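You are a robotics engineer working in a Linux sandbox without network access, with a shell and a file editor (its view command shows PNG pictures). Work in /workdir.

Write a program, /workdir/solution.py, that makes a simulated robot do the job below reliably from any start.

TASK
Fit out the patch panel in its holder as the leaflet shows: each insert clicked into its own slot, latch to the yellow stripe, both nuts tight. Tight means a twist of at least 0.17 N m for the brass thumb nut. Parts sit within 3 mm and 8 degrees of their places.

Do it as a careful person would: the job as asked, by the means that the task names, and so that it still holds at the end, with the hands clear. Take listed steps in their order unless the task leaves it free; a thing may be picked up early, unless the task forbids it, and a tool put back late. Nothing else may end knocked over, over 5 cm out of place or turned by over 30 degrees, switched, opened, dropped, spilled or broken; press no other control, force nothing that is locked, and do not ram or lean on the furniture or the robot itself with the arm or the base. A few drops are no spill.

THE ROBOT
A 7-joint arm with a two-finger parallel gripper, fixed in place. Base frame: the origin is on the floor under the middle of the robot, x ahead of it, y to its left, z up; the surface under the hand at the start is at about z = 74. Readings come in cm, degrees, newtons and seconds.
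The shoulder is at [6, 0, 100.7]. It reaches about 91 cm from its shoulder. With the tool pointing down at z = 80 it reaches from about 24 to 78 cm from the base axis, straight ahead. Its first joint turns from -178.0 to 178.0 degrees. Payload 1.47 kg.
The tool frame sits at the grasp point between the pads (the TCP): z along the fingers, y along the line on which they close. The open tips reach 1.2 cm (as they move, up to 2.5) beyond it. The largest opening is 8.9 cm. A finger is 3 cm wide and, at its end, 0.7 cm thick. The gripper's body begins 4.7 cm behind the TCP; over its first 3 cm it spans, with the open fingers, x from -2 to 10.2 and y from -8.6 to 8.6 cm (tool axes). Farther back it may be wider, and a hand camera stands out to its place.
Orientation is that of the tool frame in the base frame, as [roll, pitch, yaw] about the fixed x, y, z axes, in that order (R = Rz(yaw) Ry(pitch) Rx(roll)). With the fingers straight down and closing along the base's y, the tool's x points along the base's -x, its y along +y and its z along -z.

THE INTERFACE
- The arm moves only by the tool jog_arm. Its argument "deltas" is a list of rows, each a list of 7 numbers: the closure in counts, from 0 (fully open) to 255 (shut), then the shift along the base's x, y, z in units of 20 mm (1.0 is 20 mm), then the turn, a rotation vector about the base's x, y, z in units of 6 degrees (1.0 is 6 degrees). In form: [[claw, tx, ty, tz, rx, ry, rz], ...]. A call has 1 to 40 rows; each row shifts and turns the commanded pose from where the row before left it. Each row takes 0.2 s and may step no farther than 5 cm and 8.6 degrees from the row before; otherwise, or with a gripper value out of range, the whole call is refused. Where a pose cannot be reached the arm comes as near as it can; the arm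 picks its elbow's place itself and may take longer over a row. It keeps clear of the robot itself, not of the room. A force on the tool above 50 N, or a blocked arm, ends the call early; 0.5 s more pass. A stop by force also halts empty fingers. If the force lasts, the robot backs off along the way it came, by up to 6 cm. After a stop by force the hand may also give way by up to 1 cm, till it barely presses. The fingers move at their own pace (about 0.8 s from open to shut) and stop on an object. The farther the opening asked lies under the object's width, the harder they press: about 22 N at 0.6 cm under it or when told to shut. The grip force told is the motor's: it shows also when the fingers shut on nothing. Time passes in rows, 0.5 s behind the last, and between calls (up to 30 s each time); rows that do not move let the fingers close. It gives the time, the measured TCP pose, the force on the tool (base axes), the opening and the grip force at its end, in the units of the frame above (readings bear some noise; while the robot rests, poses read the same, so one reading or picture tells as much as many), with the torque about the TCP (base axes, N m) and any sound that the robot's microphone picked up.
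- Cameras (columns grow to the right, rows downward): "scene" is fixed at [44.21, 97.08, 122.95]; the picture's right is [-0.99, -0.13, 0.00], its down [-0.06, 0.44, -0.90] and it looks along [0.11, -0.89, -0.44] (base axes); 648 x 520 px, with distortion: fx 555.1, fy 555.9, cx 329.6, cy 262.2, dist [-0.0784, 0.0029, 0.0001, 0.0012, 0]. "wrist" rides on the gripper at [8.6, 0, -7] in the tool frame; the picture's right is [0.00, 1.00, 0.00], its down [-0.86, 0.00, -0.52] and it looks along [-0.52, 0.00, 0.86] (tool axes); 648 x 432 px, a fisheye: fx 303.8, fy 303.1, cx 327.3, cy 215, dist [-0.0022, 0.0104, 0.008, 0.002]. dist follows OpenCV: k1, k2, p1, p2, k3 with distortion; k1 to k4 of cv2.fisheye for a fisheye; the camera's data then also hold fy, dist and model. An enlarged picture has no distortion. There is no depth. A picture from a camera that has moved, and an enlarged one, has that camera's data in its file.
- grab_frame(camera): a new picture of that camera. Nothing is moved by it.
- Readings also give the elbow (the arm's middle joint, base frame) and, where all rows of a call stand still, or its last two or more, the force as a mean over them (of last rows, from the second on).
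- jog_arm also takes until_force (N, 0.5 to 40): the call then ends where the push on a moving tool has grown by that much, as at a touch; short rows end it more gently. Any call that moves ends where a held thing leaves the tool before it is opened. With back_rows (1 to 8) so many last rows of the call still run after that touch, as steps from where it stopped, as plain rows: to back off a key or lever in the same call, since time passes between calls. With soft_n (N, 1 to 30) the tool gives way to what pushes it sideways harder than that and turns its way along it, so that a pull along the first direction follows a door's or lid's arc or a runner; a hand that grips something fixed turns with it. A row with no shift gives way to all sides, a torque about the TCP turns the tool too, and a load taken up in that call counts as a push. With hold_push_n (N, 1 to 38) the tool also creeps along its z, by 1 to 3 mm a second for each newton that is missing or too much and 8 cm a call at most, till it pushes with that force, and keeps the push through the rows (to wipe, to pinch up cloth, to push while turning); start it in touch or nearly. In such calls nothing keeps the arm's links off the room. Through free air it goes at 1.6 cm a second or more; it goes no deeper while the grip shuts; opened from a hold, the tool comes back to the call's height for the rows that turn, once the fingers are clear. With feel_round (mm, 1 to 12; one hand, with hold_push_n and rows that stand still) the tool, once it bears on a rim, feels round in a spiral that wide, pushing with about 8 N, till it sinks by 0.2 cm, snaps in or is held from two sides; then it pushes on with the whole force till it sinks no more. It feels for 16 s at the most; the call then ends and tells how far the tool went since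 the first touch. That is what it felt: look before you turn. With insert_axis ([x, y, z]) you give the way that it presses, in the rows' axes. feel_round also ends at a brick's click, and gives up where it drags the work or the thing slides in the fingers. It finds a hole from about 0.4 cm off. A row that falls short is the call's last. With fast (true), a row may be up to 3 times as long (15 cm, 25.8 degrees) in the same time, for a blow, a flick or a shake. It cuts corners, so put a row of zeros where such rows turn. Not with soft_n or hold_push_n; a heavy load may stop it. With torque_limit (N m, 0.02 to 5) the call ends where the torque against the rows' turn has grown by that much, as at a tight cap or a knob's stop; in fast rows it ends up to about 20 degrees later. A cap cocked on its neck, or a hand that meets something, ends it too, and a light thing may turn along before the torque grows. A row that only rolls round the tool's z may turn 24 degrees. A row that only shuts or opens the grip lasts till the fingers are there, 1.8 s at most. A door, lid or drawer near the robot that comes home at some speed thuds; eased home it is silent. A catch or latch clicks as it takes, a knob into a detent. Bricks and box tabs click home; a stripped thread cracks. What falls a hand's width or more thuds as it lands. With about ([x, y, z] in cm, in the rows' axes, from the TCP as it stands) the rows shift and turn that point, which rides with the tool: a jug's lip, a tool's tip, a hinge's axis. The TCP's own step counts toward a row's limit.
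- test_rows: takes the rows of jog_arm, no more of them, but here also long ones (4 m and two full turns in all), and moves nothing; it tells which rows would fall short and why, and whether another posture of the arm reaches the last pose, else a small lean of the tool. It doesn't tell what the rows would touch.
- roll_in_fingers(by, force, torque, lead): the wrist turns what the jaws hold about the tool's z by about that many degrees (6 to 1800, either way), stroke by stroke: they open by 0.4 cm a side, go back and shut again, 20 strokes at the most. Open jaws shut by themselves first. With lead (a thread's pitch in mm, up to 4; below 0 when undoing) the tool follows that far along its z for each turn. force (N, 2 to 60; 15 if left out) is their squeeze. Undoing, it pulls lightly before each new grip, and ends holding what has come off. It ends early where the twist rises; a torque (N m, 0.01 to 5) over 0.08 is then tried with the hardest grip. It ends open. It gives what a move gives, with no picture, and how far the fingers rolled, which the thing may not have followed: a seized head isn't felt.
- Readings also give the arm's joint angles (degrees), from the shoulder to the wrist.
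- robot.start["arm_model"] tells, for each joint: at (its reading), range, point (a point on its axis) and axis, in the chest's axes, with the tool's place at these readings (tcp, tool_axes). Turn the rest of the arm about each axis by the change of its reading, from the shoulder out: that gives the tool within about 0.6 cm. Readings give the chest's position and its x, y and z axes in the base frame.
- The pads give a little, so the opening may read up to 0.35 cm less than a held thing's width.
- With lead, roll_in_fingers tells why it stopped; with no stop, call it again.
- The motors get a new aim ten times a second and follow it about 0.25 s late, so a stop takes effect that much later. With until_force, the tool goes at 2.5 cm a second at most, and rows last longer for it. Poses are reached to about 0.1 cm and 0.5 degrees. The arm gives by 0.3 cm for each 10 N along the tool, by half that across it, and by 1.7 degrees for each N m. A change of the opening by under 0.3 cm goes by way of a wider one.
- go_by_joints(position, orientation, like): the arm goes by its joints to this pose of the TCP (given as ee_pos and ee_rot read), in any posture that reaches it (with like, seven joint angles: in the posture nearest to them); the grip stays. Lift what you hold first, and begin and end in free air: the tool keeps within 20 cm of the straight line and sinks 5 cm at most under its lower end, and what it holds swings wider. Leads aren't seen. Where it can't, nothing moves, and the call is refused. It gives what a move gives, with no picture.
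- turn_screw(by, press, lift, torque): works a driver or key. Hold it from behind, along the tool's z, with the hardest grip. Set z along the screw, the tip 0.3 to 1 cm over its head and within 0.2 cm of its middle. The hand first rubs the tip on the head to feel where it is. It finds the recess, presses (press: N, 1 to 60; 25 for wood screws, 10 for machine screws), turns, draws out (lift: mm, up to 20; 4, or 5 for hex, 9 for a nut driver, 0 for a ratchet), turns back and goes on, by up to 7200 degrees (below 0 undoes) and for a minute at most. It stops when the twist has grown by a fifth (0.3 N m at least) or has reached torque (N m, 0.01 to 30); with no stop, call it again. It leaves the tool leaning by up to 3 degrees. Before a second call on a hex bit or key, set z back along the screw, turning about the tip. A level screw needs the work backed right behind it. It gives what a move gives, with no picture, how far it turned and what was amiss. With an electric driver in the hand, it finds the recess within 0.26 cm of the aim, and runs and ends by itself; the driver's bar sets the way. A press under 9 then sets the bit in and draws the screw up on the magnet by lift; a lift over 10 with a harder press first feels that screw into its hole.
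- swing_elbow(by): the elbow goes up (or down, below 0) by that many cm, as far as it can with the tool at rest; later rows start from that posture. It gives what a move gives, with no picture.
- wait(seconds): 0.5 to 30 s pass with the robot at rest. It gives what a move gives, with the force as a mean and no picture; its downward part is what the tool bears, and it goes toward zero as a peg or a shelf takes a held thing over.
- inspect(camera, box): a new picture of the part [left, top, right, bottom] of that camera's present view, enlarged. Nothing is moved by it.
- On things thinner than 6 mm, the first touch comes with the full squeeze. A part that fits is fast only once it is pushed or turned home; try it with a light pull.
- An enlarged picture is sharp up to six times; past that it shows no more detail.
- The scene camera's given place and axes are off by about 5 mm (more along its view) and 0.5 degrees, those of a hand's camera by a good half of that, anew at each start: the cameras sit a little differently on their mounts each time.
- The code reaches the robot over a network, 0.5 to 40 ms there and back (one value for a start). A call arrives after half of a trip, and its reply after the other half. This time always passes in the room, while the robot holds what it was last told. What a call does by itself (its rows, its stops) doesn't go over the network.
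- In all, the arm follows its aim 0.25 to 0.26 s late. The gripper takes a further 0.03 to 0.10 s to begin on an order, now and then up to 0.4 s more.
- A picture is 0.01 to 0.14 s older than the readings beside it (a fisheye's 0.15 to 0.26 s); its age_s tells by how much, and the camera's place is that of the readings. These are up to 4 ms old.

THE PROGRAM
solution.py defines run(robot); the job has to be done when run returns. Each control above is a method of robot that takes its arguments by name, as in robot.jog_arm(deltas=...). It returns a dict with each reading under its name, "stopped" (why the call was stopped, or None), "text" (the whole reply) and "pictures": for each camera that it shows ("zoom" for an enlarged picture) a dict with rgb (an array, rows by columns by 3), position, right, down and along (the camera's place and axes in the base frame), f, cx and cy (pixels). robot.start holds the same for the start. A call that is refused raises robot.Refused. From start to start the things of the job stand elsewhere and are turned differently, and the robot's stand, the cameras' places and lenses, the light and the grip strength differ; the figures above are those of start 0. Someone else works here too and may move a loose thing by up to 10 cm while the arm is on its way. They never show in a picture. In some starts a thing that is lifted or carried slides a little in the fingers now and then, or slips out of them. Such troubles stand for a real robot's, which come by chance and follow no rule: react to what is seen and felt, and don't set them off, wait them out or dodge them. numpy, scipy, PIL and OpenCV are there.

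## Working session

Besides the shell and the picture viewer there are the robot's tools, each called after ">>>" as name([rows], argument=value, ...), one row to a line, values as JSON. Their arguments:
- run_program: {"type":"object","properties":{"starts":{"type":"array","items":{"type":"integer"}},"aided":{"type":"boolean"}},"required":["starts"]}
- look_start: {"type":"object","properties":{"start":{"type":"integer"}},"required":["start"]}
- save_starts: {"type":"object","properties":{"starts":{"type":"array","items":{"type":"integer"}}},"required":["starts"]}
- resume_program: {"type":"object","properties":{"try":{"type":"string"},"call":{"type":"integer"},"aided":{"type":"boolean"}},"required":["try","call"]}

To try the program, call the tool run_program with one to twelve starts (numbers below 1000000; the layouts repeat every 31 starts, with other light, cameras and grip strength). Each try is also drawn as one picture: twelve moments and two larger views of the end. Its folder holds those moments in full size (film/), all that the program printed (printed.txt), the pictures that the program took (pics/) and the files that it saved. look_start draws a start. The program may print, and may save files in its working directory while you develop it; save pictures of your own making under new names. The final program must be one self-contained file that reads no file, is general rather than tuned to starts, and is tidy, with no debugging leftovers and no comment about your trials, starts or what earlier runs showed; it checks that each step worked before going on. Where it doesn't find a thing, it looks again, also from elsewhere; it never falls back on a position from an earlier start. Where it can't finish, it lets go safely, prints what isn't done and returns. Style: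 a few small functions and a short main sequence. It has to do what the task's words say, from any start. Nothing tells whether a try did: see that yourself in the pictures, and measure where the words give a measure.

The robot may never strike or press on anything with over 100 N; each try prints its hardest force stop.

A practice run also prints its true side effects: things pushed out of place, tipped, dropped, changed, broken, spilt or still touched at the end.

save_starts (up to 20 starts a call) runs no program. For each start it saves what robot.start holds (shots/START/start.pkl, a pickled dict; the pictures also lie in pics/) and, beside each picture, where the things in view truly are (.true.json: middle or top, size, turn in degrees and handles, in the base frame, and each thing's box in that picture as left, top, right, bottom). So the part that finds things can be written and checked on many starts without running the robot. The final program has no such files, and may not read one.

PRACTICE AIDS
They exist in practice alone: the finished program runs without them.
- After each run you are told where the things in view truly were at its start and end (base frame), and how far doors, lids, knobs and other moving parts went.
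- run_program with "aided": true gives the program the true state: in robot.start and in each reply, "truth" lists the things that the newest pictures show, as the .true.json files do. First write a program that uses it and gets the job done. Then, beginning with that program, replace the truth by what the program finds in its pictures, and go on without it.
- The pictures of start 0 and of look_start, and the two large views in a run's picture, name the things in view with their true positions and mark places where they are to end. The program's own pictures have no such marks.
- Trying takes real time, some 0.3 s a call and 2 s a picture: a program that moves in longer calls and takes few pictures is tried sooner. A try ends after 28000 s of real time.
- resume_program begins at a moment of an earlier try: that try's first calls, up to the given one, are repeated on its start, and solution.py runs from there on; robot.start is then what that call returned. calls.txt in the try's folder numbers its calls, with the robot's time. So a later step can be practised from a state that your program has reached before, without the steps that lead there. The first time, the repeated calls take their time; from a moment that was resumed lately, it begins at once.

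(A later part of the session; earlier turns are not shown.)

```bash
cd /workdir && cat src/f_cell.py src/g_pick.py
```

```text
# ---------------------------------------------------------------- what is on the table

GRID = np.arange(-60, 60, 0.5)
NEAR_TILES = ((-21, 0), (-21, -20), (0, -20), (0, 0), (21, 0), (21, -20))
FAR_TILES = ((42, -10), (27, 12), (-27, 12))


def covered(view, parts):
    """The pixels that the fingers and these parts cover."""
    fingers = [place(view.tool, corners(block)) for block in finger_boxes(view.opening)]
    things = fingers + [part.hull for part in parts]
    return np.any([silhouette(view, points, 3) for points in things], axis=0)


class Cell:
    """The panel, the parts and the free room, as last seen."""

    def __init__(self, arm, panel):
        self.arm, self.panel = arm, panel
        self.loose, self.fitted = [], []
        self.held = self.stray = None
        self.first_views, self.first_parts, self.table_tint = [], [], None
        u, v = np.meshgrid(GRID, GRID)
        self.bare = np.zeros(u.shape, bool)
        self.in_front = (v < 7) | (v < 11.5) & (abs(u) < 28)
        self.map_room()

    @property
    def table(self):
        return self.panel[2, 3] - PANEL_HEIGHT

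    def map_room(self):
        """For each place, how deep it lies in room that was not seen to be empty."""
        free = np.uint8(self.bare | self.in_front)
        for operation in (cv2.MORPH_CLOSE, cv2.MORPH_OPEN):
            free = cv2.morphologyEx(free, operation, np.ones((5, 5)))
        inside, outside = (cv2.distanceTransform(side, cv2.DIST_L2, 5) for side in (1 - free, free))
        self.depths = (inside - outside) / 2

    def crowding(self, T, opening):
        """How far the hand may reach into the leaflet, which leans back, or other things."""
        u, v, z = place(inverse(self.panel) @ T, hand_shape(opening).dots[::3]).T
        height = z + PANEL_HEIGHT
        depths = sample(self.depths, (np.c_[u, v - 0.45 * height] - GRID[0]) * 2)
        return np.max(depths[height < 28] + 1.0, initial=0)

    def things(self, but=None):
        """The shape and the pose of all that is known to be there."""
        return ([(shape, self.panel) for shape in (PANEL, STUDS) if shape is not but]
                + [(part.shape, part.pose) for part in self.loose + self.fitted if part is not but])

    def obstacles(self, but=None):
        return np.concatenate([place(T, shape.dots) for shape, T in self.things(but)])

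    def viewpoint(self, point, distance, turn=30.0, lean=0.0, slant=25.0):
        """The free tool pose nearest to the wished one from which the camera sees the point.

        turn is counted from the camera lying on the robot's side; slant from the tool's axis.
        """
        outward, opening = heading(point - SHOULDER), round(self.arm.width, 1)
        changes = product((0, 20, -20, 45, -45, 90, -90), (0, 5, 10, 20, 30, 40, -15, -30),
                          (0, 7, 14, -10, -20), (0, 3, 8))
        for change in sorted(changes, key=lambda change: np.abs(change) @ (0.3, 1, 0.7, 2)):
            yaw, tilt, angle, length = np.add((outward + 180 + turn, lean, slant, distance), change)
            T = leaning(outward, tilt) @ hand_down((0, 0, 0), yaw)
            T[:3, 3] = point - place(T, CAMERA + place(pose(pitch=-min(angle, 38)), (0, 0, length)))
            lowest = place(T, hand_shape(opening).hull)[:, 2].min() - self.panel[2, 3]
            if in_reach(T) and lowest > STUD_HEIGHT + 1.2 and not self.crowding(T, opening):
                return T
        raise Trouble("no place to look from")

    def route(self, goal, height):
        """Waypoints up to that height over the table, across in front of the leaflet, and down."""
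        hull = hand_shape(round(self.arm.width, 1)).hull
        hull = np.r_[hull, self.held.hull] if self.held else hull
        ends = []
        for T in (self.arm.aim, goal):
            T = raised(T, max(self.table + height - place(T, hull)[:, 2].min(), 0))
            behind = max(place(inverse(self.panel), T[:3, 3])[1] - 1, 0)
            ends.append([within_reach(T), within_reach(pose(-behind * self.panel[:3, 1]) @ T)])
        return ends[0] + ends[1][::-1] + [goal]

    def travel(self, goal):
        """Goes to a pose in free air, no higher than the things on the way need."""
        route = self.route(goal, 5.6)
        tall = self.obstacles()
        tall = tall[tall[:, 2] > self.table + 4.7]
        hand, held = hand_shape(round(self.arm.width, 1)), self.held
        for T in self.arm.path(route[:-1], step=1.5):
            if gap(hand, T, tall) < 1.0 or held and gap(held.shape, T @ held.pose, tall) < 1.0:
                route = self.route(goal, PANEL_HEIGHT + STUD_HEIGHT + 1.6)
                break
        self.arm.move(*route, rest=4)

    def picture(self, point, span, distance=38, **wishes):
        self.travel(self.viewpoint(point, distance, **wishes))
        return self.arm.zoom(point, span)

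    def hidden(self, view):
        """The pixels that the fingers, the panel and the parts on it cover."""
        panel = [silhouette(view, place(self.panel, corners(block)), 3)
                 for block in (*PANEL.boxes, *STUDS.boxes)]
        return np.any(panel, axis=0) | covered(view, self.fitted)

    def update(self, view):
        """Takes over what a picture shows of the loose parts and the bare table."""
        finder, hidden = Finder(view, self.table, self.table_tint), self.hidden(view)
        expected = [part for part in self.loose if finder.could_see(part, hidden)]
        found = finder.parts(hidden, expected)
        self.loose = found + [old for old in self.loose
                              if old not in expected and old.clear_of(found)]
        bare = finder.bare & ~hidden
        for part in found:
            bare |= silhouette(view, part.hull, 0.2 * finder.scale)
        pixels = view.project(place(self.panel, np.stack(
            np.broadcast_arrays(*np.meshgrid(GRID, GRID), -PANEL_HEIGHT), axis=-1)))
        self.bare |= view.shows(pixels) & (sample(np.float32(bare), pixels) > 0.5)
        self.map_room()
        return found

    def tile(self, u, v, turn=-30):
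        return self.picture(place(self.panel, (u, v, -PANEL_HEIGHT)), 33, turn=turn, slant=20)

    def survey(self):
        """Finds the parts; the pictures are kept, to tell later where something has changed."""
        views = [self.tile(u, v) for u, v in NEAR_TILES]
        self.table_tint = np.median([tint(view.rgb[::8, ::8]) for view in views], axis=(0, 1, 2))
        for view in views:
            self.update(view)
        for u, v in FAR_TILES:
            with suppress(Trouble):
                views.append(self.tile(u, v))
        self.first_views, self.first_parts = views, list(self.loose)

    def find(self, name):
        """The standing parts of that name; if none is known, the table is searched again."""
        here = place(inverse(self.panel), self.arm.tool[:3, 3])[:2]
        tiles = sorted(NEAR_TILES + FAR_TILES, key=lambda tile: np.linalg.norm(tile - here))
        for look in [(*here, -30), (*here, 90)] + [(*tile, 40) for tile in tiles]:
            if not any(part.name == name for part in self.loose):
                with suppress(Trouble):
                    self.update(self.tile(*look))
        return [part for part in self.loose if part.name == name]


def spot_from_above(arm):
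    """Looks round from high posts until the panel's digits are seen."""
    def spot(view):
        ahead = SHOULDER + 55 * unit((arm.tool[:3, 3] - SHOULDER) * (1, 1, 0))
        return spot_panel(view, (*ahead[:2], TABLE_ABOUT + PANEL_HEIGHT), 55)[0][:3, 3]

    start = heading(arm.tool[:3, 3] - SHOULDER)
    guess = spot(arm.lens)
    for turn in (0, 35, -35, 70, -70, 105, -105, None):
        arm.face(heading(guess - SHOULDER), by_joints_only=True)
        for _ in range(2):
            view = arm.zoom(guess, 42)
            panel, _ = spot_panel(view, guess, 22)
            guess = panel[:3, 3]
            if len(digit_marks(view, panel, 0.7)) >= 10:
                return panel
        if turn is not None:
            arm.face(start + turn, by_joints_only=True)
            guess = spot(arm.overview())
    raise Trouble("the panel is not to be seen")


def locate_panel(arm):
    """Finds the panel and calibrates the hand camera on views of it from all sides."""
    cell, views = Cell(arm, spot_from_above(arm)), []
    for u, span, distance, turn, lean, slant in (
            (0, 30, 34, 30, 0, 25), (-5, 14, 19, 40, 0, 30), (-5, 14, 22, 100, 25, 25),
            (0, 24, 24, 180, 25, 30), (5, 14, 22, -100, 25, 25), (5, 14, 19, -80, 0, 30),
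            (0, 24, 30, -30, 0, 20)):
        point = place(cell.panel, (u, 0, 0))
        views.append(cell.picture(point, span, distance, turn=turn, lean=lean, slant=slant))
    arm.mount, cell.panel = calibrate(views, cell.panel)
    return cell


# ---------------------------------------------------------------- picking up and setting down

# For fitting a part: the fingertips' height on it, and the span of its y between the pads.
GRIPS = {"jack": (1.4, -1.05, 1.22), "blank": (1.35, -0.6, 0.6), "spacer": (2.0, -0.7, 0.7),
         "nut": (0.22, -1.2, 1.2), "bar": (0.22, -0.7, 0.7)}
# From this tilt a part that is let go still settles upright; the bar is helped to.
SETTLES = {"jack": 15, "blank": 24, "spacer": 12, "nut": 22, "bar": 135}
LEANS = np.arange(-36, 61, 6)
SPARE, AJAR = 0.9, 0.1
DETOUR = 8


@dataclass
class Grasp:
    """A tool pose, the width that it closes on, what speaks against it and the part's top."""
    pose: np.ndarray
    width: float
    cost: float = 0.0
    top: float = 0.0
    fits: bool = False
    spare: float = SPARE

    @property
    def opening(self):
        return round(self.width + self.spare, 1)


def leant_hand(at, yaw, lean):
    """The tool's pose with its fingertips at that point, leant away from its camera."""
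    return pose(at, yaw, -lean) @ hand_down((0, 0, TIP), 0)


def fitting_grasps(part):
    """The upright grasps with which a part can go straight to its seat."""
    height, low, high = GRIPS[part.kind]
    if part.kind == "bar":
        ways = [(8.8, 180), (13.8, 0)]
    else:
        ways = [(0, yaw) for yaw in range(0, 360, 15 if part.kind in ROUND else 180)]
    return [Grasp(part.pose @ leant_hand((x, (low + high) / 2, height), yaw, 0), high - low,
                  top=part.hull[:, 2].max(), fits=True) for x, yaw in ways]


def resting_turn(held):
    """The hand's turn that stands the held part up, or else lays it flat, and how far it fails."""
    down = np.array([np.sin(np.radians(-LEANS)), 0 * LEANS, np.cos(np.radians(LEANS))])
    tips = TIP * down[2] + 1.5 * abs(down[0])
    hand = np.maximum(tips + 0.15, (HAND.hull @ down).max(axis=0) + 1.4)
    tilts = np.degrees(np.arccos(np.clip(-held.pose[:3, 2] @ down, -1, 1)))
    if held.kind == "bar":
        tilts = np.degrees(np.arcsin(abs(held.pose[:3, 0] @ down).clip(0, 1)))
    faults = np.where(tilts < SETTLES[held.kind], tilts, 100 + abs(tilts - 90))
    faults[(held.hull @ down).max(axis=0) < hand] = 999
    return leant_hand((0, 0, 0), 0, LEANS[faults.argmin()]), faults.min()


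def moving_grasps(part, panel):
    """Grasps that serve to take a part elsewhere and stand it up, however it lies."""
    grasps, middle, top = [], part.middle, part.hull[:, 2].max()
    level = 2 if part.kind in ROUND else abs(part.pose[2, :2]).argmin()
    ways = list(product([middle], heading(part.pose[:3, level]) + np.arange(0, 360, 15), LEANS))
    # Between two inserts the fingers only fit in line with the slot.
    u, v, z = place(inverse(panel), middle)
    if abs(u) < STRIPE_END and abs(v) < 3:
        in_line = place(panel, (SLOT_X[abs(SLOT_X - u).argmin()], v, z))
        ways += product([in_line], heading(panel[:3, 0]) + np.array([0, 180]), [0])
    for at, yaw, lean in ways:
        T = leant_hand(at, yaw, lean)
        askew = np.degrees(np.arccos(min(part.facing(T[:3, 1]) @ T[:3, 1], 1)))
        x, y, z = place(inverse(T), place(part.pose, part.shape.edges[:, 0])).T
        for shift, depth in product((-1, -0.5, 0, 0.5, 1), np.arange(-1.2, 1.3, 0.3)):
            between = (abs(x - shift) < 1.5) & (z < TIP + depth)
            firm = (abs(x - shift) < 1.2) & (z < TIP + depth - 0.5)
            if firm.any() and np.ptp(y[between]) < min(np.ptp(y[firm]) + 0.7, 4):
                low, high = y[between].min(), y[between].max()
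                tool = T.copy()
                tool[:3, 3] = place(T, (shift, (low + high) / 2, depth))
                fault = resting_turn(part.moved(inverse(tool)))[1]
                cost = abs(lean) / 25 + askew / 4 + fault / 4 + abs(shift) + 2 * max(0.3 - depth, 0)
                grasps.append(Grasp(tool, high - low, DETOUR + cost, top))
    return grasps


def hover_for(cell, grasp):
    lowest = place(grasp.pose, hand_shape(grasp.opening).hull)[:, 2].min()
    return raised(grasp.pose, max(cell.table + 4.3, grasp.top + 0.7) - lowest)


def grasp_cost(cell, grasp, obstacles):
    """Small where the hand has room all round, infinite where it cannot go."""
    T, hand = grasp.pose, hand_shape(grasp.opening)
    if (place(T, hand.hull)[:, 2].min() < cell.table + 0.14
            or place(T, HAND.hull)[:, 2].min() < cell.table + 1.39
            or not (in_reach(T) and in_reach(hover_for(cell, grasp)))):
        return np.inf
    near = obstacles[np.linalg.norm(obstacles - place(T, (0, 0, -7)), axis=1) < 18]
    room = min(gap(hand, T, near), gap(between_pads(grasp.opening), T, near) + 0.2)
    if room < 0.2:
        return np.inf
    twist = wrist_of(T)[1]
    return (grasp.cost + 20 * cell.crowding(T, grasp.opening) + 4 * max(1.2 - room, 0)
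            + max(abs(twist) - 130, 0) / 15 + abs(twist - wrist_of(cell.arm.tool)[1]) / 150)


def best_grasp(cell, grasps, obstacles):
    """The best of these grasps, with its whole cost."""
    best = Grasp(np.eye(4), 0, np.inf)
    for grasp in sorted(grasps, key=lambda grasp: grasp.cost):
        cost = grasp_cost(cell, grasp, obstacles) if grasp.cost < best.cost else np.inf
        if cost < best.cost:
            best = replace(grasp, cost=cost)
    return best


def plan(cell, part, rather=None):
    """The best grasp of a standing part; one like the grasp `rather` is preferred."""
    def best_of(grasps):
        for grasp in grasps if rather else ():
            grasp.cost += 2 * (np.linalg.norm(turn_of(inverse(rather.pose) @ grasp.pose)) > 20)
        return best_grasp(cell, grasps, cell.obstacles(but=part))

    best = best_of(fitting_grasps(part))
    if best.cost < DETOUR:
        return best
    return best_of(fitting_grasps(part) + moving_grasps(part, cell.panel))


def look_closely(cell, part, grasp):
    """Hovers over a part and sees it anew; gives None if it no longer stands there."""
    cell.arm.grip(grasp.opening)
    cell.travel(hover_for(cell, grasp))
    if part.kind == "bar":
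        view = cell.arm.zoom(place(cell.arm.tool, (5, 0, 6)), 24)
    else:
        view = cell.arm.zoom(part.middle, 10)
    seen = [new for new in cell.update(view) if new.name == part.name]
    cell.loose = [other for other in cell.loose if other is not part]
    return min(seen, key=lambda new: np.linalg.norm(new.middle - part.middle), default=None)


def close_on(cell, part, grasp):
    """Goes down round a part, shuts the fingers and checks what they hold."""
    arm, cell.stray = cell.arm, part
    cell.loose = [other for other in cell.loose if other is not part]
    if not (arm.settle(raised(hover_for(cell, grasp), -0.4)) and arm.settle(grasp.pose, force=5)):
        raise Trouble(f"the fingers touched something beside the {part.name}")
    arm.grip(0)
    least, over = (grasp.width - 0.4, 0.15) if grasp.fits else (0.8, 0.4)
    if not least < arm.width < grasp.width + over:
        arm.grip(grasp.opening)
        raise Trouble(f"the fingers did not close on the {part.name}")
    held = part.moved(inverse(grasp.pose))
    if not grasp.fits:
        squaring = np.degrees(np.cross(held.facing(np.array([0, 1, 0])), (0, 1, 0)))
        held = held.moved(nudge([*held.middle * (1, 0, 1), *squaring]) @ pose(-held.middle))
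    elif part.kind in ROUND:
        held.pose[:3, :3] = hand_down((0, 0, 0), 0)[:3, :3]
    cell.held = held.moved(pose(place(inverse(arm.tool), grasp.pose[:3, 3]) * (1, 0, 1)))
    cell.stray = None


def let_go(cell, spare=SPARE):
    """Opens the fingers; gives the part where it was left."""
    arm = cell.arm
    part, cell.held = cell.held.moved(arm.tool), None
    arm.grip(arm.width + spare)
    return part


def regrasp_cost(cell, part, obstacles):
    """How hard it would be to take up a part that is left like this."""
    if part.tilt > SETTLES[part.kind]:
        at = (*part.middle[:2], cell.table + 1)
        grasps = [Grasp(leant_hand(at, heading(part.pose[:3, 2]), -30), 2.4)]
    else:
        grasps = fitting_grasps(replace(part, pose=upright(part.pose, cell.table)))[:2]
    return min(best_grasp(cell, grasps, obstacles).cost, 30)


def place_to_rest(cell):
    """The tool pose that rests the held part on a free spot, from which it can be taken again."""
    arm, held, obstacles = cell.arm, cell.held, cell.obstacles()
    turn, options = resting_turn(held)[0], []
    for u, v, yaw in product(range(-24, 28, 3), range(-27, -5, 3), range(0, 360, 45)):
        spot = place(cell.panel, (u, v, -PANEL_HEIGHT))
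        T = pose(yaw=heading(cell.panel[:3, 0]) + yaw) @ turn
        part = held.moved(T)
        T = pose(spot - (*part.middle[:2], part.hull[:, 2].min())) @ T
        if 35 < apart(pose(spot), pose(SHOULDER)) < 67 and in_reach(T):
            options.append((apart(T, arm.tool) / 10, T, held.moved(T)))
    best = Grasp(np.eye(4), 0, np.inf)
    for way, T, part in sorted(options, key=lambda option: option[0]):
        if way < best.cost and (room := gap(part.shape, part.pose, obstacles)) > 2.2:
            cost = way + max(4 - room, 0) + regrasp_cost(cell, part, obstacles)
            rest = Grasp(T, arm.width, cost, part.hull[:, 2].max())
            best = min(best, best_grasp(cell, [rest], obstacles), key=lambda rest: rest.cost)
    return best


def topple(cell, bar):
    """A rising push of one open finger tips a bar from its side onto its underside."""
    arm, way = cell.arm, -bar.pose[:3, 2] * (1, 1, 0)
    rise = cell.table + 1.45 + TIP - arm.tool[2, 3]
    arm.shift(raised(pose(1.6 * way) @ arm.aim, rise), 4, step=0.2)
    return bar.moved(pose(1.2 * way))


def set_down(cell):
    """Rests the held part on the table in front of the panel; gives it where it was left."""
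    arm, held = cell.arm, cell.held
    rest = place_to_rest(cell)
    if rest.cost == np.inf:
        raise Trouble(f"there is no room to set down the {held.name}")
    cell.travel(within_reach(raised(rest.pose, 4.3)))
    if not arm.settle(raised(rest.pose, 0.9), force=4) and arm.tool[2, 3] > rest.pose[2, 3] + 1.6:
        raise Trouble(f"something is in the way of the {held.name}")
    arm.shift(raised(rest.pose, -0.7), 2.5, step=0.1)
    part = let_go(cell)
    if part.kind == "bar" and part.tilt > 45:
        part = topple(cell, part)
    arm.move(within_reach(raised(arm.aim, 4)))
    return part


def drags(cell, part):
    """Ways to drag a part 3 cm under the fingertips: their cost and the tool's poses."""
    def cost_of(T):
        return grasp_cost(cell, Grasp(T, 0, spare=AJAR), obstacles)

    obstacles, dots = cell.obstacles(but=part), place(part.pose, part.shape.edges[:, 0])
    top = (*part.middle[:2], dots[np.linalg.norm(dots - part.middle, axis=1) < 2, 2].max())
    touches = [within_reach(leant_hand(top, yaw, 0), slack=3) @ pose((x, y, 0))
               for yaw, x, y in product(range(0, 360, 15), (0, -1, 1), (0, -0.5, 0.5))]
    for T, way in product(sorted(touches, key=cost_of)[:12], range(0, 360, 15)):
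        shifts = [pose(by * (cell.panel @ pose(yaw=way))[:3, 0]) for by in range(4)]
        rooms = [gap(part.shape, shift @ part.pose, obstacles) for shift in shifts[1:]]
        path = [shift @ T for shift in shifts]
        afield = apart(path[-1], cell.panel @ pose((0, -12, 0))) / 2
        yield max(map(cost_of, path)) + afield - 4 * min(rooms[-1], 2) - 20 * min(*rooms, 0), path


def drag(cell, part):
    """Drags a part that no grasp reaches towards free room; gives it where it should be now."""
    arm, (cost, path) = cell.arm, min(drags(cell, part), key=lambda option: option[0])
    if cost == np.inf:
        raise Trouble(f"the {part.name} cannot be reached")
    arm.grip(AJAR)
    cell.travel(within_reach(raised(path[0], 4)))
    if arm.settle(raised(path[0], 0.7), force=3) and arm.shift(raised(path[0], -1), 2, step=0.2):
        shift = path[-1][:3, 3] - path[0][:3, 3]
        arm.follow([pose(s * shift) @ arm.aim for s in np.linspace(0.1, 1, 10)], 1, hold_push_n=3)
        arm.aim, part = arm.tool, part.moved(pose(shift))
    arm.move(within_reach(raised(arm.aim, 4)))
    return part


def fetch(cell, name):
    """Takes up a standing part of that name; one that is hard to get at is first moved."""
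    arm, looked_round, doubts, missed = cell.arm, False, 0, []
    part = None
    for _ in range(14):
        if not part:
            parts = cell.find(name) if len(missed) < 2 else []
            if not parts:
                colour, _, kind = name.rpartition(" ")
                cell.stray = missed[0] if missed else Part(kind, cell.panel, colour)
                raise Trouble(f"no {name} is seen standing on the table")
            part, grasp = min(((part, plan(cell, part)) for part in parts),
                              key=lambda pair: pair[1].cost - 10 * pair[0].match)
        if grasp.cost > 14 and not looked_round:
            cell.update(cell.tile(*place(inverse(cell.panel), part.middle)[:2] + (0, 4)))
            part, looked_round = None, True
            continue
        if grasp.cost == np.inf:
            part.pose, part = drag(cell, part).pose, None
            continue
        before, part = part, look_closely(cell, part, grasp)
        if not part:
            missed.append(before)
            continue
        grasp = plan(cell, part, rather=grasp)
        change = inverse(hover_for(cell, grasp)) @ arm.tool
        if np.linalg.norm(change[:3, 3]) > 1.5 or np.linalg.norm(turn_of(change)) > 25:
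            continue
        if grasp.fits and part.kind in INSERT and not part.sure and doubts < 3:
            doubts += 1
            continue
        close_on(cell, part, grasp)
        if grasp.fits:
            return
        part = set_down(cell)
        cell.loose.append(replace(part, pose=upright(part.pose, cell.table)))
        part = None
    raise Trouble(f"the {name} could not be taken up")
```

```bash
cd /workdir && cat src/h_fit.py src/i_lost.py src/y_debug.py; cat tmp/x_bar.py
```

```text
# ---------------------------------------------------------------- fitting the parts

# How far above its seat a part is held for the look at the panel, and where it first meets it.
LOOK_HEIGHT = {"jack": 3.9, "blank": 3.9, "spacer": 6.6, "bar": 3.0, "nut": 2.0}
ENTRY_HEIGHT = {"jack": 0.9, "blank": 0.9, "spacer": 5.8, "bar": 2.2, "nut": 1.2}
STROKE = 250


def seats_for(kind, x, z):
    """The poses on the panel at which a part sits right."""
    if kind == "bar":
        return [pose((x, 0, z)), pose((-x, 0, z), 180)]
    return [pose((x, 0, z), yaw) for yaw in ((0, 180) if kind in ROUND else (0,))]


def tool_for(cell, seat, height=0.0):
    """The tool pose that puts the held part so high over its seat."""
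    held = cell.held
    return within_reach(raised(cell.panel @ seat, height) @ inverse(held.pose), held.pose[:3, 3])


def bring_over(cell, seat):
    """Holds the part right over its seat, going by a new picture of the panel."""
    arm, kind = cell.arm, cell.held.kind
    cell.travel(tool_for(cell, seat, LOOK_HEIGHT[kind]))
    middle = place(cell.panel, (0.7 * place(inverse(cell.panel), arm.tool[:3, 3])[0], 0, 0))
    cell.panel = follow_panel(arm.zoom(middle, 20), cell.panel)
    entry = ENTRY_HEIGHT[kind] + 0.5
    return all(arm.settle(tool_for(cell, seat, height), force=4)
               for height in ((LOOK_HEIGHT[kind] + entry) / 2, entry))


def lacking(cell, seat):
    """How far the held part is still above its seat."""
    return place(inverse(cell.panel @ seat) @ cell.arm.tool, cell.held.pose[:3, 3])[2]


def press(cell, seat, height, force, step=0.2):
    """Lowers the held part to that height over its seat, or until it pushes with that force."""
    return cell.arm.shift(raised(cell.arm.aim, min(height - lacking(cell, seat), 0)), force, step)


def feel_for(cell):
    """Feels round for the slot or the stud that the part has missed."""
    cell.arm.follow([], rest=3, hold_push_n=8, feel_round=3, insert_axis=[0, 0, -1])
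    cell.arm.aim = cell.arm.tool


def click_in(cell, seat):
    arm = cell.arm
    press(cell, seat, -0.7, 12)
    if "snap" not in arm.heard and lacking(cell, seat) < 1.3:
        feel_for(cell)
        if "snap" not in arm.heard and lacking(cell, seat) < 0.5:
            press(cell, seat, -0.9, 12)
    return "snap" in arm.heard


def slip_on(cell, seat):
    """Lowers a spacer, the bar or a nut over the studs as far as it goes."""
    kind = cell.held.kind
    entry = ENTRY_HEIGHT[kind]
    if press(cell, seat, entry - 0.6, 4) and lacking(cell, seat) > entry - 0.2:
        feel_for(cell)
    if lacking(cell, seat) > entry - 0.15:
        return False
    if kind == "spacer":
        press(cell, seat, 1.0, 6, step=0.5)
    press(cell, seat, -0.6, 4)
    return kind == "nut" or lacking(cell, seat) < 0.6


def spin(arm, degrees, step=23.0, sink=0.0, **options):
    """Turns the tool clockwise about its own axis; tells whether it was stopped."""
    count = int(abs(degrees) / step) + 1
    path = [arm.aim @ pose((0, 0, sink * s), degrees * s) for s in np.arange(1, count + 1) / count]
    return arm.follow(path, rest=1, **options)


def regrip(cell, seat):
    """Lets go of the nut on its stud, turns back and grips it anew."""
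    arm = cell.arm
    arm.grip(3.3)
    spin(arm, -STROKE / 2 - arm.twist)
    at = place(cell.panel @ seat, (0, 0, TIP + 0.4))
    arm.settle(within_reach(hand_down(at, lean_and_yaw(arm.aim)[1])))
    arm.grip(0)
    if abs(arm.width - 2.35) > 0.3:
        arm.grip(3.3)
        raise Trouble("the nut is not on its stud")


def tighten(cell, seat):
    """Screws a nut down in quick strokes; a slow one then has to meet the full twist."""
    arm, twists = cell.arm, [0.24, 0.23, 0.22, 0.21, 0.2, 0.2]
    for _ in range(22):
        stroke = max(STROKE / 2 - arm.twist, 20)
        snug = spin(arm, stroke, sink=stroke / 2200, torque_limit=0.12)
        regrip(cell, seat)
        if snug and spin(arm, 70, step=3, sink=0.03, torque_limit=twists.pop(0)):
            return True
        if not twists:
            break
        if snug:
            regrip(cell, seat)
    return False


def fit_part(cell, name, x, z):
    """Fits a part from the table, or the one held in the mouth of its seat; False if loose."""
    arm, entered = cell.arm, cell.held
    if not entered:
        fetch(cell, name)
    kind = cell.held.kind
    seat = min(seats_for(kind, x, z), key=lambda seat: abs(
        wrist_of(tool_for(cell, seat))[1] - (-180 if kind == "nut" else arm.twist)))
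    seat_it = click_in if kind in INSERT else slip_on
    if not (entered and seat_it(cell, seat)
            or any(bring_over(cell, seat) and seat_it(cell, seat) for _ in range(3))):
        raise Trouble(f"the {name} did not go onto its seat")
    tight = kind != "nut" or tighten(cell, seat)
    part = let_go(cell, 0.6)
    cell.fitted.append(replace(part, pose=cell.panel @ seat))
    arm.move(within_reach(raised(arm.tool, LOOK_HEIGHT[kind] - 1)))
    return tight


# ---------------------------------------------------------------- parts that have fallen

HEIGHTS = (1.3, 3.5, 5.7, 7.9)
REACHES = (0.25, 0.2, 0.15, 0.1, 0.07)


def attitudes(kind):
    """Orientations that cover all the ways in which that kind of part can lie."""
    if kind == "bar":
        return [pose(yaw=yaw, pitch=pitch, roll=roll) for yaw, pitch, roll
                in product(range(0, 360, 8), (-20, -10, 0, 10, 20), (-45, 0, 45, 90))]
    count, spins = (400, [0]) if kind in ROUND else (170, range(0, 180, 15))
    tilts = np.degrees(np.arccos(np.linspace(-1, 1, count)))
    return [pose(yaw=137.5 * k, pitch=tilt) @ pose(yaw=spin)
            for k, tilt in enumerate(tilts) for spin in spins]


def tumbled(T, x):
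    """T shifted and turned in its own axes (x[3:] in tens of degrees)."""
    return T @ nudge(x * (1, 1, 1, 10, 10, 10))


def borne(cell, spot):
    """The points round a spot at which a part's middle would rest on something."""
    points = spot + 0.22 * np.array(list(product(range(-6, 7), range(-6, 7), range(-5, 5))))
    clear = np.min([distances(*thing, points) for thing in cell.things()], axis=0)
    return points[abs(np.minimum(clear, points[:, 2] - cell.table) - 1.15) < 0.75]


def rated(pictures, kind, T):
    weights, matches = np.transpose([edges.rate(kind, T) for edges in pictures])
    return Part(kind, T, match=np.median(matches), weight=weights.sum())


def best_fits(parts):
    return sorted((part for part in parts if part.match > 0.37), key=lambda part: -part.weight)


def fit_freely(pictures, kind, points, guesses):
    """The parts, of any tilt, that fit the pictures at one of the points or guesses; best first."""
    centre, found = points.mean(axis=0), []
    for turn in attitudes(kind):
        T = turn @ pose(-Part(kind, np.eye(4)).landmark)
        scores = sum(edges.scores(kind, pose(centre) @ T, points - centre, 3) for edges in pictures)
        found.append((scores.max(), pose(points[scores.argmax()]) @ T))
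    guesses = guesses + [T for _, T in sorted(found, key=lambda fit: -fit[0])[:40]]
    return best_fits(rated(pictures, kind, refined(pictures, kind, T, tumbled, 6, REACHES))
                     for T in guesses)


def level_bars(pictures, bars, table):
    """Near each of these bars, the best fits that lie on the table: flat, and on a side."""
    for bar, (roll, height) in product(bars, ((0, 0.5), (90, 0.7))):
        at, yaw = (*bar.landmark[:2], table + height), heading(bar.pose[:3, 0])
        T = max((pose(at, yaw + turn / 2, 0, roll) @ pose((0, 0, -0.5)) for turn in range(-10, 11)),
                key=lambda T: rated(pictures, "bar", T).weight)
        yield rated(pictures, "bar", refined(pictures, "bar", T, on_table, 3, (0.4, *REACHES)))


def right_way_up(views, part):
    """A spacer's or the bar's pose with its top up; on its side, the bar's tie slots tell."""
    def brightness(T):
        slots = place(T, [(x - STUD_X[0], 0.7 * np.sign(T[2, 1]), 0.37) for x in SLOT_X[:5]])
        return sum(sample(view.rgb, view.project(slots)).sum() for view in views)

    poses = (part.pose, part.pose @ pose((0, 0, part.shape.hull[:, 2].max()), roll=180))
    on_side = part.kind == "bar" and abs(part.tilt - 90) < 45
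    return min(poses, key=brightness if on_side else lambda T: -T[2, 2])


def examine(cell, spots, seats, news=None):
    """Looks at some spots from all sides; gives the stray part if it is at one of them."""
    kind, views = cell.stray.kind, []
    points = np.concatenate([borne(cell, spot) for spot in spots])
    if not len(points):
        return None
    centre = points.mean(axis=0)
    for turn, slant in ((25, 25), (105, 12), (180, 25), (-70, 18)):
        with suppress(Trouble):
            span, distance = (28, 28) if kind == "bar" else (13, 21)
            views.append(cell.picture(centre, span, distance, turn=turn, slant=slant))
    if len(views) < 2:
        return None
    known = [part for part in cell.loose + cell.fitted if "bar" not in (kind, part.kind)]
    pictures = [Edges(view, centre, covered(view, known)) for view in views]
    guesses = [raised(cell.panel @ seat, height) for seat in seats for height in (0.1, 0.6)
               if apart(cell.panel @ seat, pose(centre)) < 2.5]
    fits = fit_freely(pictures, kind, points, guesses)
    if kind == "bar":
        fits = best_fits([*fits, *level_bars(pictures, fits[:4], cell.table)])
    fits = [part for part in fits if gap(PANEL, cell.panel, [part.middle]) > 0.15
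            and part.hull[:, 2].min() > cell.table - 0.7]
    part = next((part for part in fits if not news or news.confirm(part)), None)
    if not part:
        return None
    part.colour = colour_name(np.concatenate([
        tint(edges.view.rgb[silhouette(edges.view, part.hull) & (edges.open > 0)])
        for edges in pictures]) - cell.table_tint)
    if kind in ("spacer", "bar"):
        part.pose = right_way_up(views, part)
    return part if part.name == cell.stray.name and part.colour in COLOURS[kind] else None


class News(Edges):
    """The edges that one of the first pictures shows in addition when it is taken again."""

    def __init__(self, cell, before):
        self.table, point = cell.table, before.subject[0]
        cell.travel(before.tool)
        cell.arm.grip(before.opening)
        view = cell.arm.zoom(*before.subject)
        super().__init__(view, point, covered(view, cell.loose + cell.fitted))
        alike = [part for part in cell.first_parts if part.name == cell.stray.name]
        old = Edges(before, point, covered(before, alike))
        self.pixels = np.float32(np.dstack(np.meshgrid(*map(np.arange, view.rgb.shape[1::-1]))))
        then = np.float32([before.project(view.ground(row, self.table + 1)) for row in self.pixels])
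        self.before, shown, layers = sample(old.detail, then), before.shows(then), []
        for layer, old_layer in zip(self.maps, old.maps):
            known = cv2.dilate(sample(old_layer + 40 * old.open, then), np.ones((3, 3)))
            fresh = (layer + 40 * self.open - 1.5 * known).clip(0) * shown / 100
            layers.append(np.float16(cv2.GaussianBlur(fresh, (0, 0), 0.6 * self.scale)))
        self.fresh = np.sort(layers, axis=0)[:9].mean(axis=0, dtype=np.float32)

    def confirm(self, part):
        """Whether the picture has changed where that part would be."""
        inside = silhouette(self.view, part.hull) & (self.open > 0)
        likeness = max(unit(self.detail[inside]) @ unit(np.roll(self.before, shift, (0, 1))[inside])
                       for shift in product(range(-4, 5), repeat=2))
        return inside.sum() > 100 and likeness < 0.52

    def places(self, gather):
        """For each of the clearest changes, the spots on its line of sight."""
        fresh, found = self.fresh.copy(), []
        while fresh.max() > 0.06 and len(found) < 3:
            pixel = self.pixels.reshape(-1, 2)[fresh.argmax()]
            for _ in range(4 if gather else 1):
                near = np.linalg.norm(self.pixels - pixel, axis=-1) < 3.4 * self.scale
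                pixel = np.average(self.pixels[near], 0, (fresh[near] - 0.03).clip(1e-6))
            fresh[near] = 0
            found.append([self.view.ground(pixel, self.table + height) for height in HEIGHTS])
        return found


def track_down(cell, seats):
    """Finds the stray part where the table has changed, or under where it was last."""
    stray, last = cell.stray, cell.stray.landmark
    under = [np.r_[last[:2], cell.table + height] for height in HEIGHTS]
    if stray.hull[:, 2].min() < cell.table + 0.6 and (part := examine(cell, under[:1], seats)):
        return part
    tiles = sorted(cell.first_views, key=lambda view: np.linalg.norm(view.subject[0] - last))
    for before in tiles:
        with suppress(Trouble):
            news = News(cell, before)
            places = sorted(news.places(stray.kind != "bar"),
                            key=lambda spots: np.linalg.norm(spots[0] - last))
            for spots in places + [under] * (before is tiles[0]):
                if part := examine(cell, spots, seats, news):
                    return part
    raise Trouble(f"the {stray.name} is nowhere to be seen")


def grip_in_seat(cell, part, seats):
    """Grips a part that has fallen into the mouth of its seat; tells whether it is there."""
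    for seat in seats:
        x, y, z = place(inverse(cell.panel @ seat), part.middle) - Part(part.kind, np.eye(4)).middle
        along = abs((cell.panel @ seat)[:3, 0] @ part.pose[:3, 0]) > 0.96 or part.kind in ROUND
        if along and np.hypot(x, y) < 0.55 and z < ENTRY_HEIGHT[part.kind] - 0.3 and part.tilt < 25:
            part = replace(part, pose=raised(cell.panel @ seat, max(z, 0)))
            grasps = [replace(grasp, pose=within_reach(grasp.pose, slack=1), spare=room, cost=-room)
                      for grasp in fitting_grasps(part) for room in (SPARE, 2 * SPARE)]
            return take(cell, part, grasps, cell.obstacles(but=STUDS))
    return False


def take(cell, part, grasps, obstacles):
    """Takes up a part with the best of these grasps; tells whether any of them has room."""
    grasp = best_grasp(cell, grasps, obstacles)
    if grasp.cost < np.inf:
        cell.arm.grip(grasp.opening)
        cell.travel(raised(hover_for(cell, grasp), 2))
        close_on(cell, part, grasp)
    return grasp.cost < np.inf


def retrieve(cell, seats):
    """Stands the stray part up on the table, unless it has fallen right into its seat."""
    for _ in range(7):
        part = cell.stray = track_down(cell, seats)
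        standing = part.tilt < 8 and part.hull[:, 2].min() < cell.table + 0.3
        if standing:
            cell.loose.append(replace(part, pose=upright(part.pose, cell.table)))
        if standing or grip_in_seat(cell, part, seats):
            cell.stray = None
            return
        taken = take(cell, part, moving_grasps(part, cell.panel), cell.obstacles())
        cell.stray = set_down(cell) if taken else drag(cell, part)
        cell.arm.face(heading(cell.stray.middle - SHOULDER))
    raise Trouble(f"the {cell.stray.name} could not be stood up")



# ======== development only
import time as _time, pickle as _pickle
_LOG=[]; _G={'t0':_time.time(),'n':0,'truth':[], 'pics':[]}
def _note(*a):
    line='%4d %5.0f '%(_G['n'],_G.get('t',0))+' '.join(str(np.round(x,2).tolist()) if isinstance(x,(np.ndarray,float)) else str(x) for x in a)
    open('log.txt','a').write(line+'\n')
class _Robot:
    def __init__(s,r): s.r=r; s.start=r.start; s.Refused=r.Refused
    def __getattr__(s,k):
        f=getattr(s.r,k)
        def call(**kw):
            if _time.time()-_G['t0']>3800 or _G["n"]>1500: raise RuntimeError('dev time limit')
            rep=f(**kw); _G['n']+=1; _G['t']=rep.get('time_s',_G.get('t',0))
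            if rep.get('truth') is not None: _G['truth']=rep['truth']
            opts={a:b for a,b in kw.items() if a not in('deltas','camera','like')}
            open('calls.log','a').write('%d %.1f %s rows=%d %s pos=%s rot=%s F=%s Tz=%s w=%s J7=%s %s %s\n'%(_G['n'],_G['t'],k,len(kw.get('deltas',[])),opts,rep.get('ee_pos'),rep.get('ee_rot'),rep.get('mean force',rep.get('ft_force')),rep.get('ft_torque'),rep.get('width'),(rep.get('joint angles') or [0]*7)[6],rep.get('heard',''),rep.get('stopped') or ''))
            _held(rep)
            if kw.get('feel_round') or rep.get('stopped'): open('calls.log','a').write('      '+rep['text'].replace('\n',' | ')[:330]+'\n')
            return rep
        return call
def _true(part):
    c=[t for t in _G['truth'] if 'centre' in t and (part.kind in t['name']) and (part.kind!='jack' or part.colour in t['name'])]
    if not c: return None
    mid=place(part.pose,(part.shape.hull.min(0)+part.shape.hull.max(0))/2)
    t=min(c,key=lambda t:np.linalg.norm(t['centre']-mid))
    return (mid-t['centre']).round(2).tolist(), round(float(wrapped(heading(part.pose[:3,0])-t.get('yaw',0))),1), 'tilt',t.get('tilt')
def _held(rep):
    c=_G.get('cell')
    if c and c.held and 'ee_rot' in rep and rep.get('truth'):
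        T=pose(rep['ee_pos'],*rep['ee_rot'][::-1]); p=c.held.moved(T); r=_true(p)
        if r: open('calls.log','a').write('         held %s true-belief(tool)=%s yaw %s %s\n'%(p.name,(-np.array(r[0])@T[:3,:3]).round(2).tolist(),r[1],r[3]))
def _wrap(name,after=None,before=None,owner=None):
    g=globals(); f=getattr(owner,name) if owner else g[name]
    def w(*a,**k):
        if before: before(*a,**k)
        r=f(*a,**k)
        if after: after(r,*a,**k)
        return r
    setattr(owner,name,w) if owner else g.__setitem__(name,w)
def _uv(cell,p): return place(inverse(cell.panel),p.middle)[:2].round(1).tolist()
def _pic(view):
    d=dict(view.data); d['rgb']=np.uint8(d['rgb']); return dict(pic=d,tool=view.tool,opening=view.opening,subject=view.subject)
def _keep(kind,cell,view,**more):
    _G['k']=_G.get('k',0)+1
    t=lambda p:p and (p.kind,p.pose,p.colour)
    _pickle.dump(dict(kind=kind,n=_G['n'],**_pic(view),mount=cell.arm.mount,panel=cell.panel,tint=cell.table_tint,truth=_G['truth'],stray=t(cell.stray),
        held=t(cell.held),fitted=list(map(t,cell.fitted)),loose=list(map(t,cell.loose)),first=list(map(t,cell.first_parts)),**more),open('v%04d_%03d_%s.pkl'%(_G['n'],_G['k'],kind),'wb'))
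def _uvz(cell,x): return place(inverse(cell.panel),x).round(1).tolist()
def _zoomed(view,*a): _G['pics']=_G['pics'][-3:]+[view]
_wrap('zoom',_zoomed,owner=Arm)
_wrap('locate_panel',lambda c,arm:(_G.update(cell=c),_note('panel',c.panel[:3,3],float(heading(c.panel[:3,0])),'mount',arm.mount[:3,3],turn_of(arm.mount))))
_wrap('update',lambda r,c,v:_note('  sees',[(p.name,_uv(c,p),round(float(p.match),2),int(p.sure)) for p in r]),lambda c,v:_keep('look',c,v),owner=Cell)
_wrap('look_closely',lambda r,c,p,g:_note(' close look',p.name,'cost %.1f'%g.cost,'fits' if g.fits else 'moves',r and (r.middle-p.middle).round(2).tolist(),r and _true(r)))
_wrap('close_on',lambda r,c,p,g:_note(' holds',p.name,c.arm.width,'of',float(g.width),c.held.pose[:3,3],'twist',c.arm.twist))
_wrap('set_down',lambda r,c:_note(' set down',_uvz(c,r.middle),'tilt',float(r.tilt),_true(r)))
_wrap('place_to_rest',lambda r,c:_note('  rest cost',float(r.cost),'lean',lean_and_yaw(r.pose)[0]))
_wrap('follow_panel',lambda r,v,p:_note(' panel moved',(inverse(p)@r)[:3,3],float(heading((inverse(p)@r)[:3,0])),len(panel_marks(v,r,.15))))
_wrap('bring_over',lambda r,c,s:_note(' over',r,place(inverse(c.panel@s)@c.arm.tool,c.held.pose[:3,3])))
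_wrap('press',lambda r,c,s,*a,**k:_note('  press',a,bool(r),place(inverse(c.panel@s)@c.arm.tool,c.held.pose[:3,3]),c.arm.force,c.arm.heard))
_wrap('feel_for',lambda r,c:_note('  FELT',c.arm.force,c.arm.heard))
_wrap('tighten',lambda r,c,s:_note(' tight',r,float(lacking(c,s))))
_wrap('fit_part',None,lambda c,*s:_note('STEP',s[0],float(s[1])))
_wrap('free_hand',None,lambda c:_note('FREE HAND',c.held and c.held.name,c.arm.width))
_wrap('fit_freely',lambda r,pics,kind,points,guesses:([_keep('near',_G['cell'],e.view,points=points,guesses=guesses,result=r and r[0].pose) for e in pics],
    [_note('  FREE FIT',_uvz(_G['cell'],p.middle),'tilt %.0f m %.2f w %.0f'%(p.tilt,p.match,p.weight),len(pics),'views') for p in r[:1]]))
_wrap('examine',lambda r,c,spots,*a:_note(' EX',_uvz(c,spots[0])[:2],r and r.name,r and _true(r)))
_wrap('__init__',lambda r,n,c,b:(_keep('again',c,n.view,before=_pic(b)),_note(' NEWS',_uvz(c,b.subject[0])[:2],[_uvz(c,s[0])[:2] for s in n.places(c.stray.kind!='bar')])),owner=News)
_wrap('best_grasp',lambda r,*a:_G.update(grasp=r))
_wrap('drag',lambda r,c,p:_note(' DRAGGED',_uvz(c,p.middle),'to',_uvz(c,r.middle),_true(r)))
_wrap('take',lambda r,c,p,g,o:_note(' TOOK cost',float(_G['grasp'].cost),'lean',lean_and_yaw(_G['grasp'].pose)[0]))
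Trouble.__init__=lambda s,*a:_note('TROUBLE',*a)
_run=run
def run(robot):
    try: _run(_Robot(robot))
    finally: print('calls',_G['n'],'sim',_G.get('t'),'real',round(_time.time()-_G['t0']),'cpu',round(_time.process_time()),'MB',__import__('resource').getrusage(0).ru_maxrss//1024)

# ---- practice only: the bar is dropped from a rolled hand, again and again
_rng=np.random.default_rng()
def _bar(): return [(t['centre'],t.get('tilt')) for t in _G['truth'] if 'cable bar' in t['name']]
_wrap('topple',lambda r,c,p:print('toppled',_bar(),c.arm.reply['stopped']))
def _run(robot):
    arm=Arm(robot); cell=locate_panel(arm); cell.survey(); seats=seats_for('bar',STUD_X[0],3.6)
    for n in range(3):
        try:
            fetch(cell,'bar'); others=cell.obstacles(); best=(-1,None)
            for u,v,yaw,roll in product(range(-15,16,3),range(-24,-14,3),(60,90,120,240,270,300),(66,-66)):
                T=pose(place(cell.panel,(u,v,4.0)),heading(cell.panel[:3,0])+yaw,0,180-roll)
                if in_reach(T) and in_reach(raised(T,6)) and gap(hand_shape(3.0),T,others)>1:
                    room=gap(cell.held.shape,raised(T,-4.5)@cell.held.pose,others)
                    if room>best[0]: best=(room,T)
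            T=best[1]; cell.travel(raised(T,6)); arm.move(T,rest=2)
            cell.stray=let_go(cell,1.5)
            arm.follow([arm.aim@pose((0,0,-4.5))],rest=2); arm.move(within_reach(raised(arm.aim,5)))
            print('dropped, room %.1f'%best[0],_bar())
            retrieve(cell,seats)
            print('retrieved',_bar())
        except Trouble as t:
            print('trouble',t); free_hand(cell)
            if cell.stray: retrieve(cell,seats)
```

```bash
cd /workdir && ls runs | tail -30; cat tmp/lg.sh; tmp/lg.sh 029 214 195 260 | cut -c1-200 | head -50
```

```text
027_start9
028_start16
028_start18
028_start19
028_start20
028_start21
028_start22
028_start24
028_start28
028_start30
029_start214
029_start216
029_start217
029_start218
029_start219
029_start220
030_start221
030_start222
030_start224
030_start226
030_start227
030_start228
030_start231
030_start232
031_start233
031_start235
031_start237
031_start238
031_start241
031_start244
#!/bin/bash
# lg.sh run start from to
grep -E "STEP|TOPPLED|TROUBLE|DROPPED|FREE FIT| EX |TOOK|set down|tight|NEWS|DRAGGED|FELT|STILL" data/r$1/s$2_log.txt | awk -v a=${3:-0} -v b=${4:-99999} '$1>=a && $1<=b' | sed 's/ 4 views//; s/  */ /g' | cut -c1-130grep: data/r029/s214_log.txt: No such file or directory
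```

```bash
cd /workdir && tmp/lg.sh 030 228 350 420 | cut -c1-200 | head -40; tmp/lg.sh 029 218 195 260 | cut -c1-200 | head -30
```

```text
grep: data/r030/s228_log.txt: No such file or directory
grep: data/r029/s218_log.txt: No such file or directory
```

```bash
cd /workdir && ls data data/r29 2>/dev/null | head -60; cat tmp/grab.sh; ls runs/029_start214 runs/030_start228 | head -30; df -h . | tail -1
```

```text
data:
hand
p207
r15
r18
r19
r21
r22
r24
r26
r29
r30
s19
survey_1.pkl
survey_12.pkl
survey_13.pkl
survey_17.pkl
survey_2.pkl
survey_23.pkl
survey_25.pkl
survey_26.pkl
survey_27.pkl
survey_29.pkl
survey_4.pkl
survey_6.pkl
survey_8.pkl

data/r29:
s214_calls.log
s214_log.txt
s214_v0029_001_look.pkl
s214_v0029_002_look.pkl
s214_v0029_003_look.pkl
s214_v0029_004_look.pkl
s214_v0029_005_look.pkl
s214_v0029_006_look.pkl
s214_v0038_007_look.pkl
s214_v0060_008_look.pkl
s214_v0078_009_look.pkl
s214_v0100_010_near.pkl
s214_v0100_011_near.pkl
s214_v0100_012_near.pkl
s214_v0100_013_near.pkl
s214_v0125_014_near.pkl
s214_v0125_015_near.pkl
s214_v0125_016_near.pkl
s214_v0125_017_near.pkl
s214_v0150_018_near.pkl
s214_v0150_019_near.pkl
s214_v0150_020_near.pkl
s214_v0150_021_near.pkl
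s214_v0174_022_near.pkl
s214_v0174_023_near.pkl
s214_v0174_024_near.pkl
s214_v0174_025_near.pkl
s214_v0198_026_near.pkl
s214_v0198_027_near.pkl
s214_v0198_028_near.pkl
s214_v0198_029_near.pkl
s214_v0201_030_look.pkl
#!/bin/bash
# grab.sh 022 -> data/r22
n=$1; o=data/r$((10#$n)); mkdir -p $o
for d in runs/${n}_start*; do s=${d##*start}; for f in $d/v*.pkl; do [ -f $f ] && cp $f $o/s${s}_$(basename $f); done; cp $d/log.txt $o/s${s}_log.txt; cp $d/calls.log $o/s${s}_calls.log; done 2>/dev/null; ls $o | wc -l
runs/029_start214:
calls.log
calls.txt
film
film.png
log.txt
pics
printed.txt
solution.py
v0029_001_look.pkl
v0029_002_look.pkl
v0029_003_look.pkl
v0029_004_look.pkl
v0029_005_look.pkl
v0029_006_look.pkl
v0038_007_look.pkl
v0060_008_look.pkl
v0078_009_look.pkl
v0100_010_near.pkl
v0100_011_near.pkl
v0100_012_near.pkl
v0100_013_near.pkl
v0125_014_near.pkl
v0125_015_near.pkl
v0125_016_near.pkl
v0125_017_near.pkl
v0150_018_near.pkl
v0150_019_near.pkl
v0150_020_near.pkl
v0150_021_near.pkl
/dev/vda        252G   17G   65G  20% /
```

```bash
cd /workdir && tmp/lg.sh 29 214 195 300 | head -24; echo; tmp/lg.sh 30 228 350 420 | head -20; echo; tmp/lg.sh 29 218 195 300 | head -20; grep " panel " data/r29/s214_log.txt | head -1;  grep " panel " data/r29/s218_log.txt | head -1; grep " panel " data/r30/s228_log.txt | head -1
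```

```text
 198 454 FREE FIT [3.2, -21.0, -1.6] tilt 1 m 0.72 w 1271
 198 454 EX [3.1, -9.7] bar ([0.02, -0.14, 0.23], -179.1, 'tilt', 0)
 198 454 STEP bar -11.3
 208 485 TROUBLE the fingers are empty
 213 494 NEWS [-0.0, -0.0] [[0.9, -9.2], [18.1, -2.8], [1.4, -16.3]]
 222 516 FREE FIT [1.6, -20.7, -1.6] tilt 91 m 0.53 w 1060
 222 516 EX [0.9, -9.2] bar ([-0.15, -0.12, 0.02], -179.1, 'tilt', 90)
 232 552 TOOK cost 9.29 lean [-0.0, -0.0, -0.0]
 238 565 set down [2.9, -21.0, -0.9] tilt 40.1 ([-0.13, 0.99, 0.68], -179.5, 'tilt', 90)
 249 587 FREE FIT [3.4, -20.7, -3.4] tilt 79 m 0.43 w 837
 249 587 EX [2.8, -9.7] bar ([-0.04, -0.48, 2.36], -177.1, 'tilt', 90)
 255 615 TROUBLE the fingers are empty
 265 634 FREE FIT [4.5, -20.6, 1.9] tilt 77 m 0.56 w 708
 265 634 EX [3.9, -9.8] bar ([0.18, -0.58, 3.51], -175.9, 'tilt', 90)
 273 665 TROUBLE the fingers are empty
 283 683 FREE FIT [3.4, -20.8, -3.1] tilt 77 m 0.40 w 909
 283 683 EX [3.7, -9.8] bar ([0.11, -0.5, 3.13], -176.3, 'tilt', 90)
 290 711 TROUBLE the fingers are empty
 300 729 FREE FIT [3.4, -20.8, -3.1] tilt 77 m 0.37 w 902
 300 729 EX [3.7, -9.8] bar ([0.21, -0.82, 3.83], -175.3, 'tilt', 90)

 351 776 FREE FIT [0.9, -5.7, -1.8] tilt 1 m 0.68 w 1488
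 351 776 EX [12.2, -6.2] bar ([0.05, 0.04, -0.0], 0.7, 'tilt', 0)
 351 776 STEP bar -11.3
 363 812 TROUBLE the fingers are empty
 368 823 NEWS [21.0, 0.2] [[13.5, -4.7], [5.4, -4.6], [2.5, -4.5]]
 376 844 FREE FIT [1.6, -4.0, -3.2] tilt 85 m 0.43 w 952
 376 844 EX [13.5, -4.7] bar ([0.05, 0.15, 0.07], -0.1, 'tilt', 90)
 376 844 TOOK cost inf lean [0.0, -0.0, 0.0]
 385 888 DRAGGED [1.4, -4.3, -1.5] to [1.4, -7.3, -1.5] ([-2.25, 0.15, 0.27], 0.9, 'tilt', 0)
 396 913 EX [12.7, -7.4] None None
 399 928 NEWS [21.0, 0.2] [[13.3, -5.3], [11.0, 27.6], [5.6, -5.2]]
 407 949 FREE FIT [1.5, -5.0, -1.8] tilt 1 m 0.71 w 1380
 407 949 EX [13.3, -5.3] bar ([0.05, 0.01, -0.02], 0.4, 'tilt', 0)
 407 949 STEP bar -11.3
 416 1003 DRAGGED [1.6, -5.0, -1.7] to [1.6, -8.0, -1.7] ([-0.05, -0.12, 0.07], -1.5, 'tilt', 0)

 205 477 TOOK cost 15.99 lean [-0.0, 0.0, 0.0]
 211 489 set down [-6.0, -21.0, -1.7] tilt 0.96 ([-0.04, -0.03, 0.03], 179.9, 'tilt', 0)
 222 510 FREE FIT [-6.2, -21.0, -1.8] tilt 14 m 0.60 w 1093
 222 510 EX [-6.0, -9.7] bar ([-0.02, 0.15, -0.02], 179.0, 'tilt', 0)
 233 540 TOOK cost 17.22 lean [-0.0, -0.0, -0.0]
 239 552 set down [-6.0, -21.0, -1.7] tilt 2.38 ([0.07, 0.01, 0.01], 179.4, 'tilt', 0)
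 250 573 FREE FIT [-6.2, -21.2, -1.7] tilt 15 m 0.52 w 1192
 250 573 EX [-6.0, -9.7] bar ([-0.1, 0.17, 0.02], 178.9, 'tilt', 0)
 257 604 TOOK cost 16.29 lean [-0.0, 0.0, 0.0]
 265 618 set down [-5.9, -21.0, -1.7] tilt 1.95 ([-0.06, 0.03, 0.01], 179.7, 'tilt', 0)
 268 625 TROUBLE the bar could not be stood up
 276 638 FREE FIT [-6.1, -20.9, -1.7] tilt 14 m 0.59 w 1197
 276 638 EX [-5.9, -9.7] bar ([0.03, 0.18, 0.01], 179.0, 'tilt', 0)
 283 669 TOOK cost 15.82 lean [-0.0, 0.0, 0.0]
 288 679 set down [-5.9, -21.0, -1.7] tilt 1.27 ([-0.01, 0.0, 0.03], 179.6, 'tilt', 0)
 299 700 FREE FIT [-6.1, -21.0, -1.7] tilt 14 m 0.61 w 1214
 299 700 EX [-5.9, -9.7] bar ([-0.01, 0.16, 0.02], 179.1, 'tilt', 0)
  17    33 panel [67.51, 11.04, 76.32] -89.88 mount [0.14, -0.09, -0.43] [-0.06, -0.34, -0.1]
  17    31 panel [72.49, 11.01, 76.25] -90.25 mount [0.03, -0.07, -0.58] [0.04, -0.32, 0.11]
  17    34 panel [67.55, 21.03, 76.27] -89.76 mount [0.15, -0.19, 0.11] [0.05, -0.05, -0.45]
```

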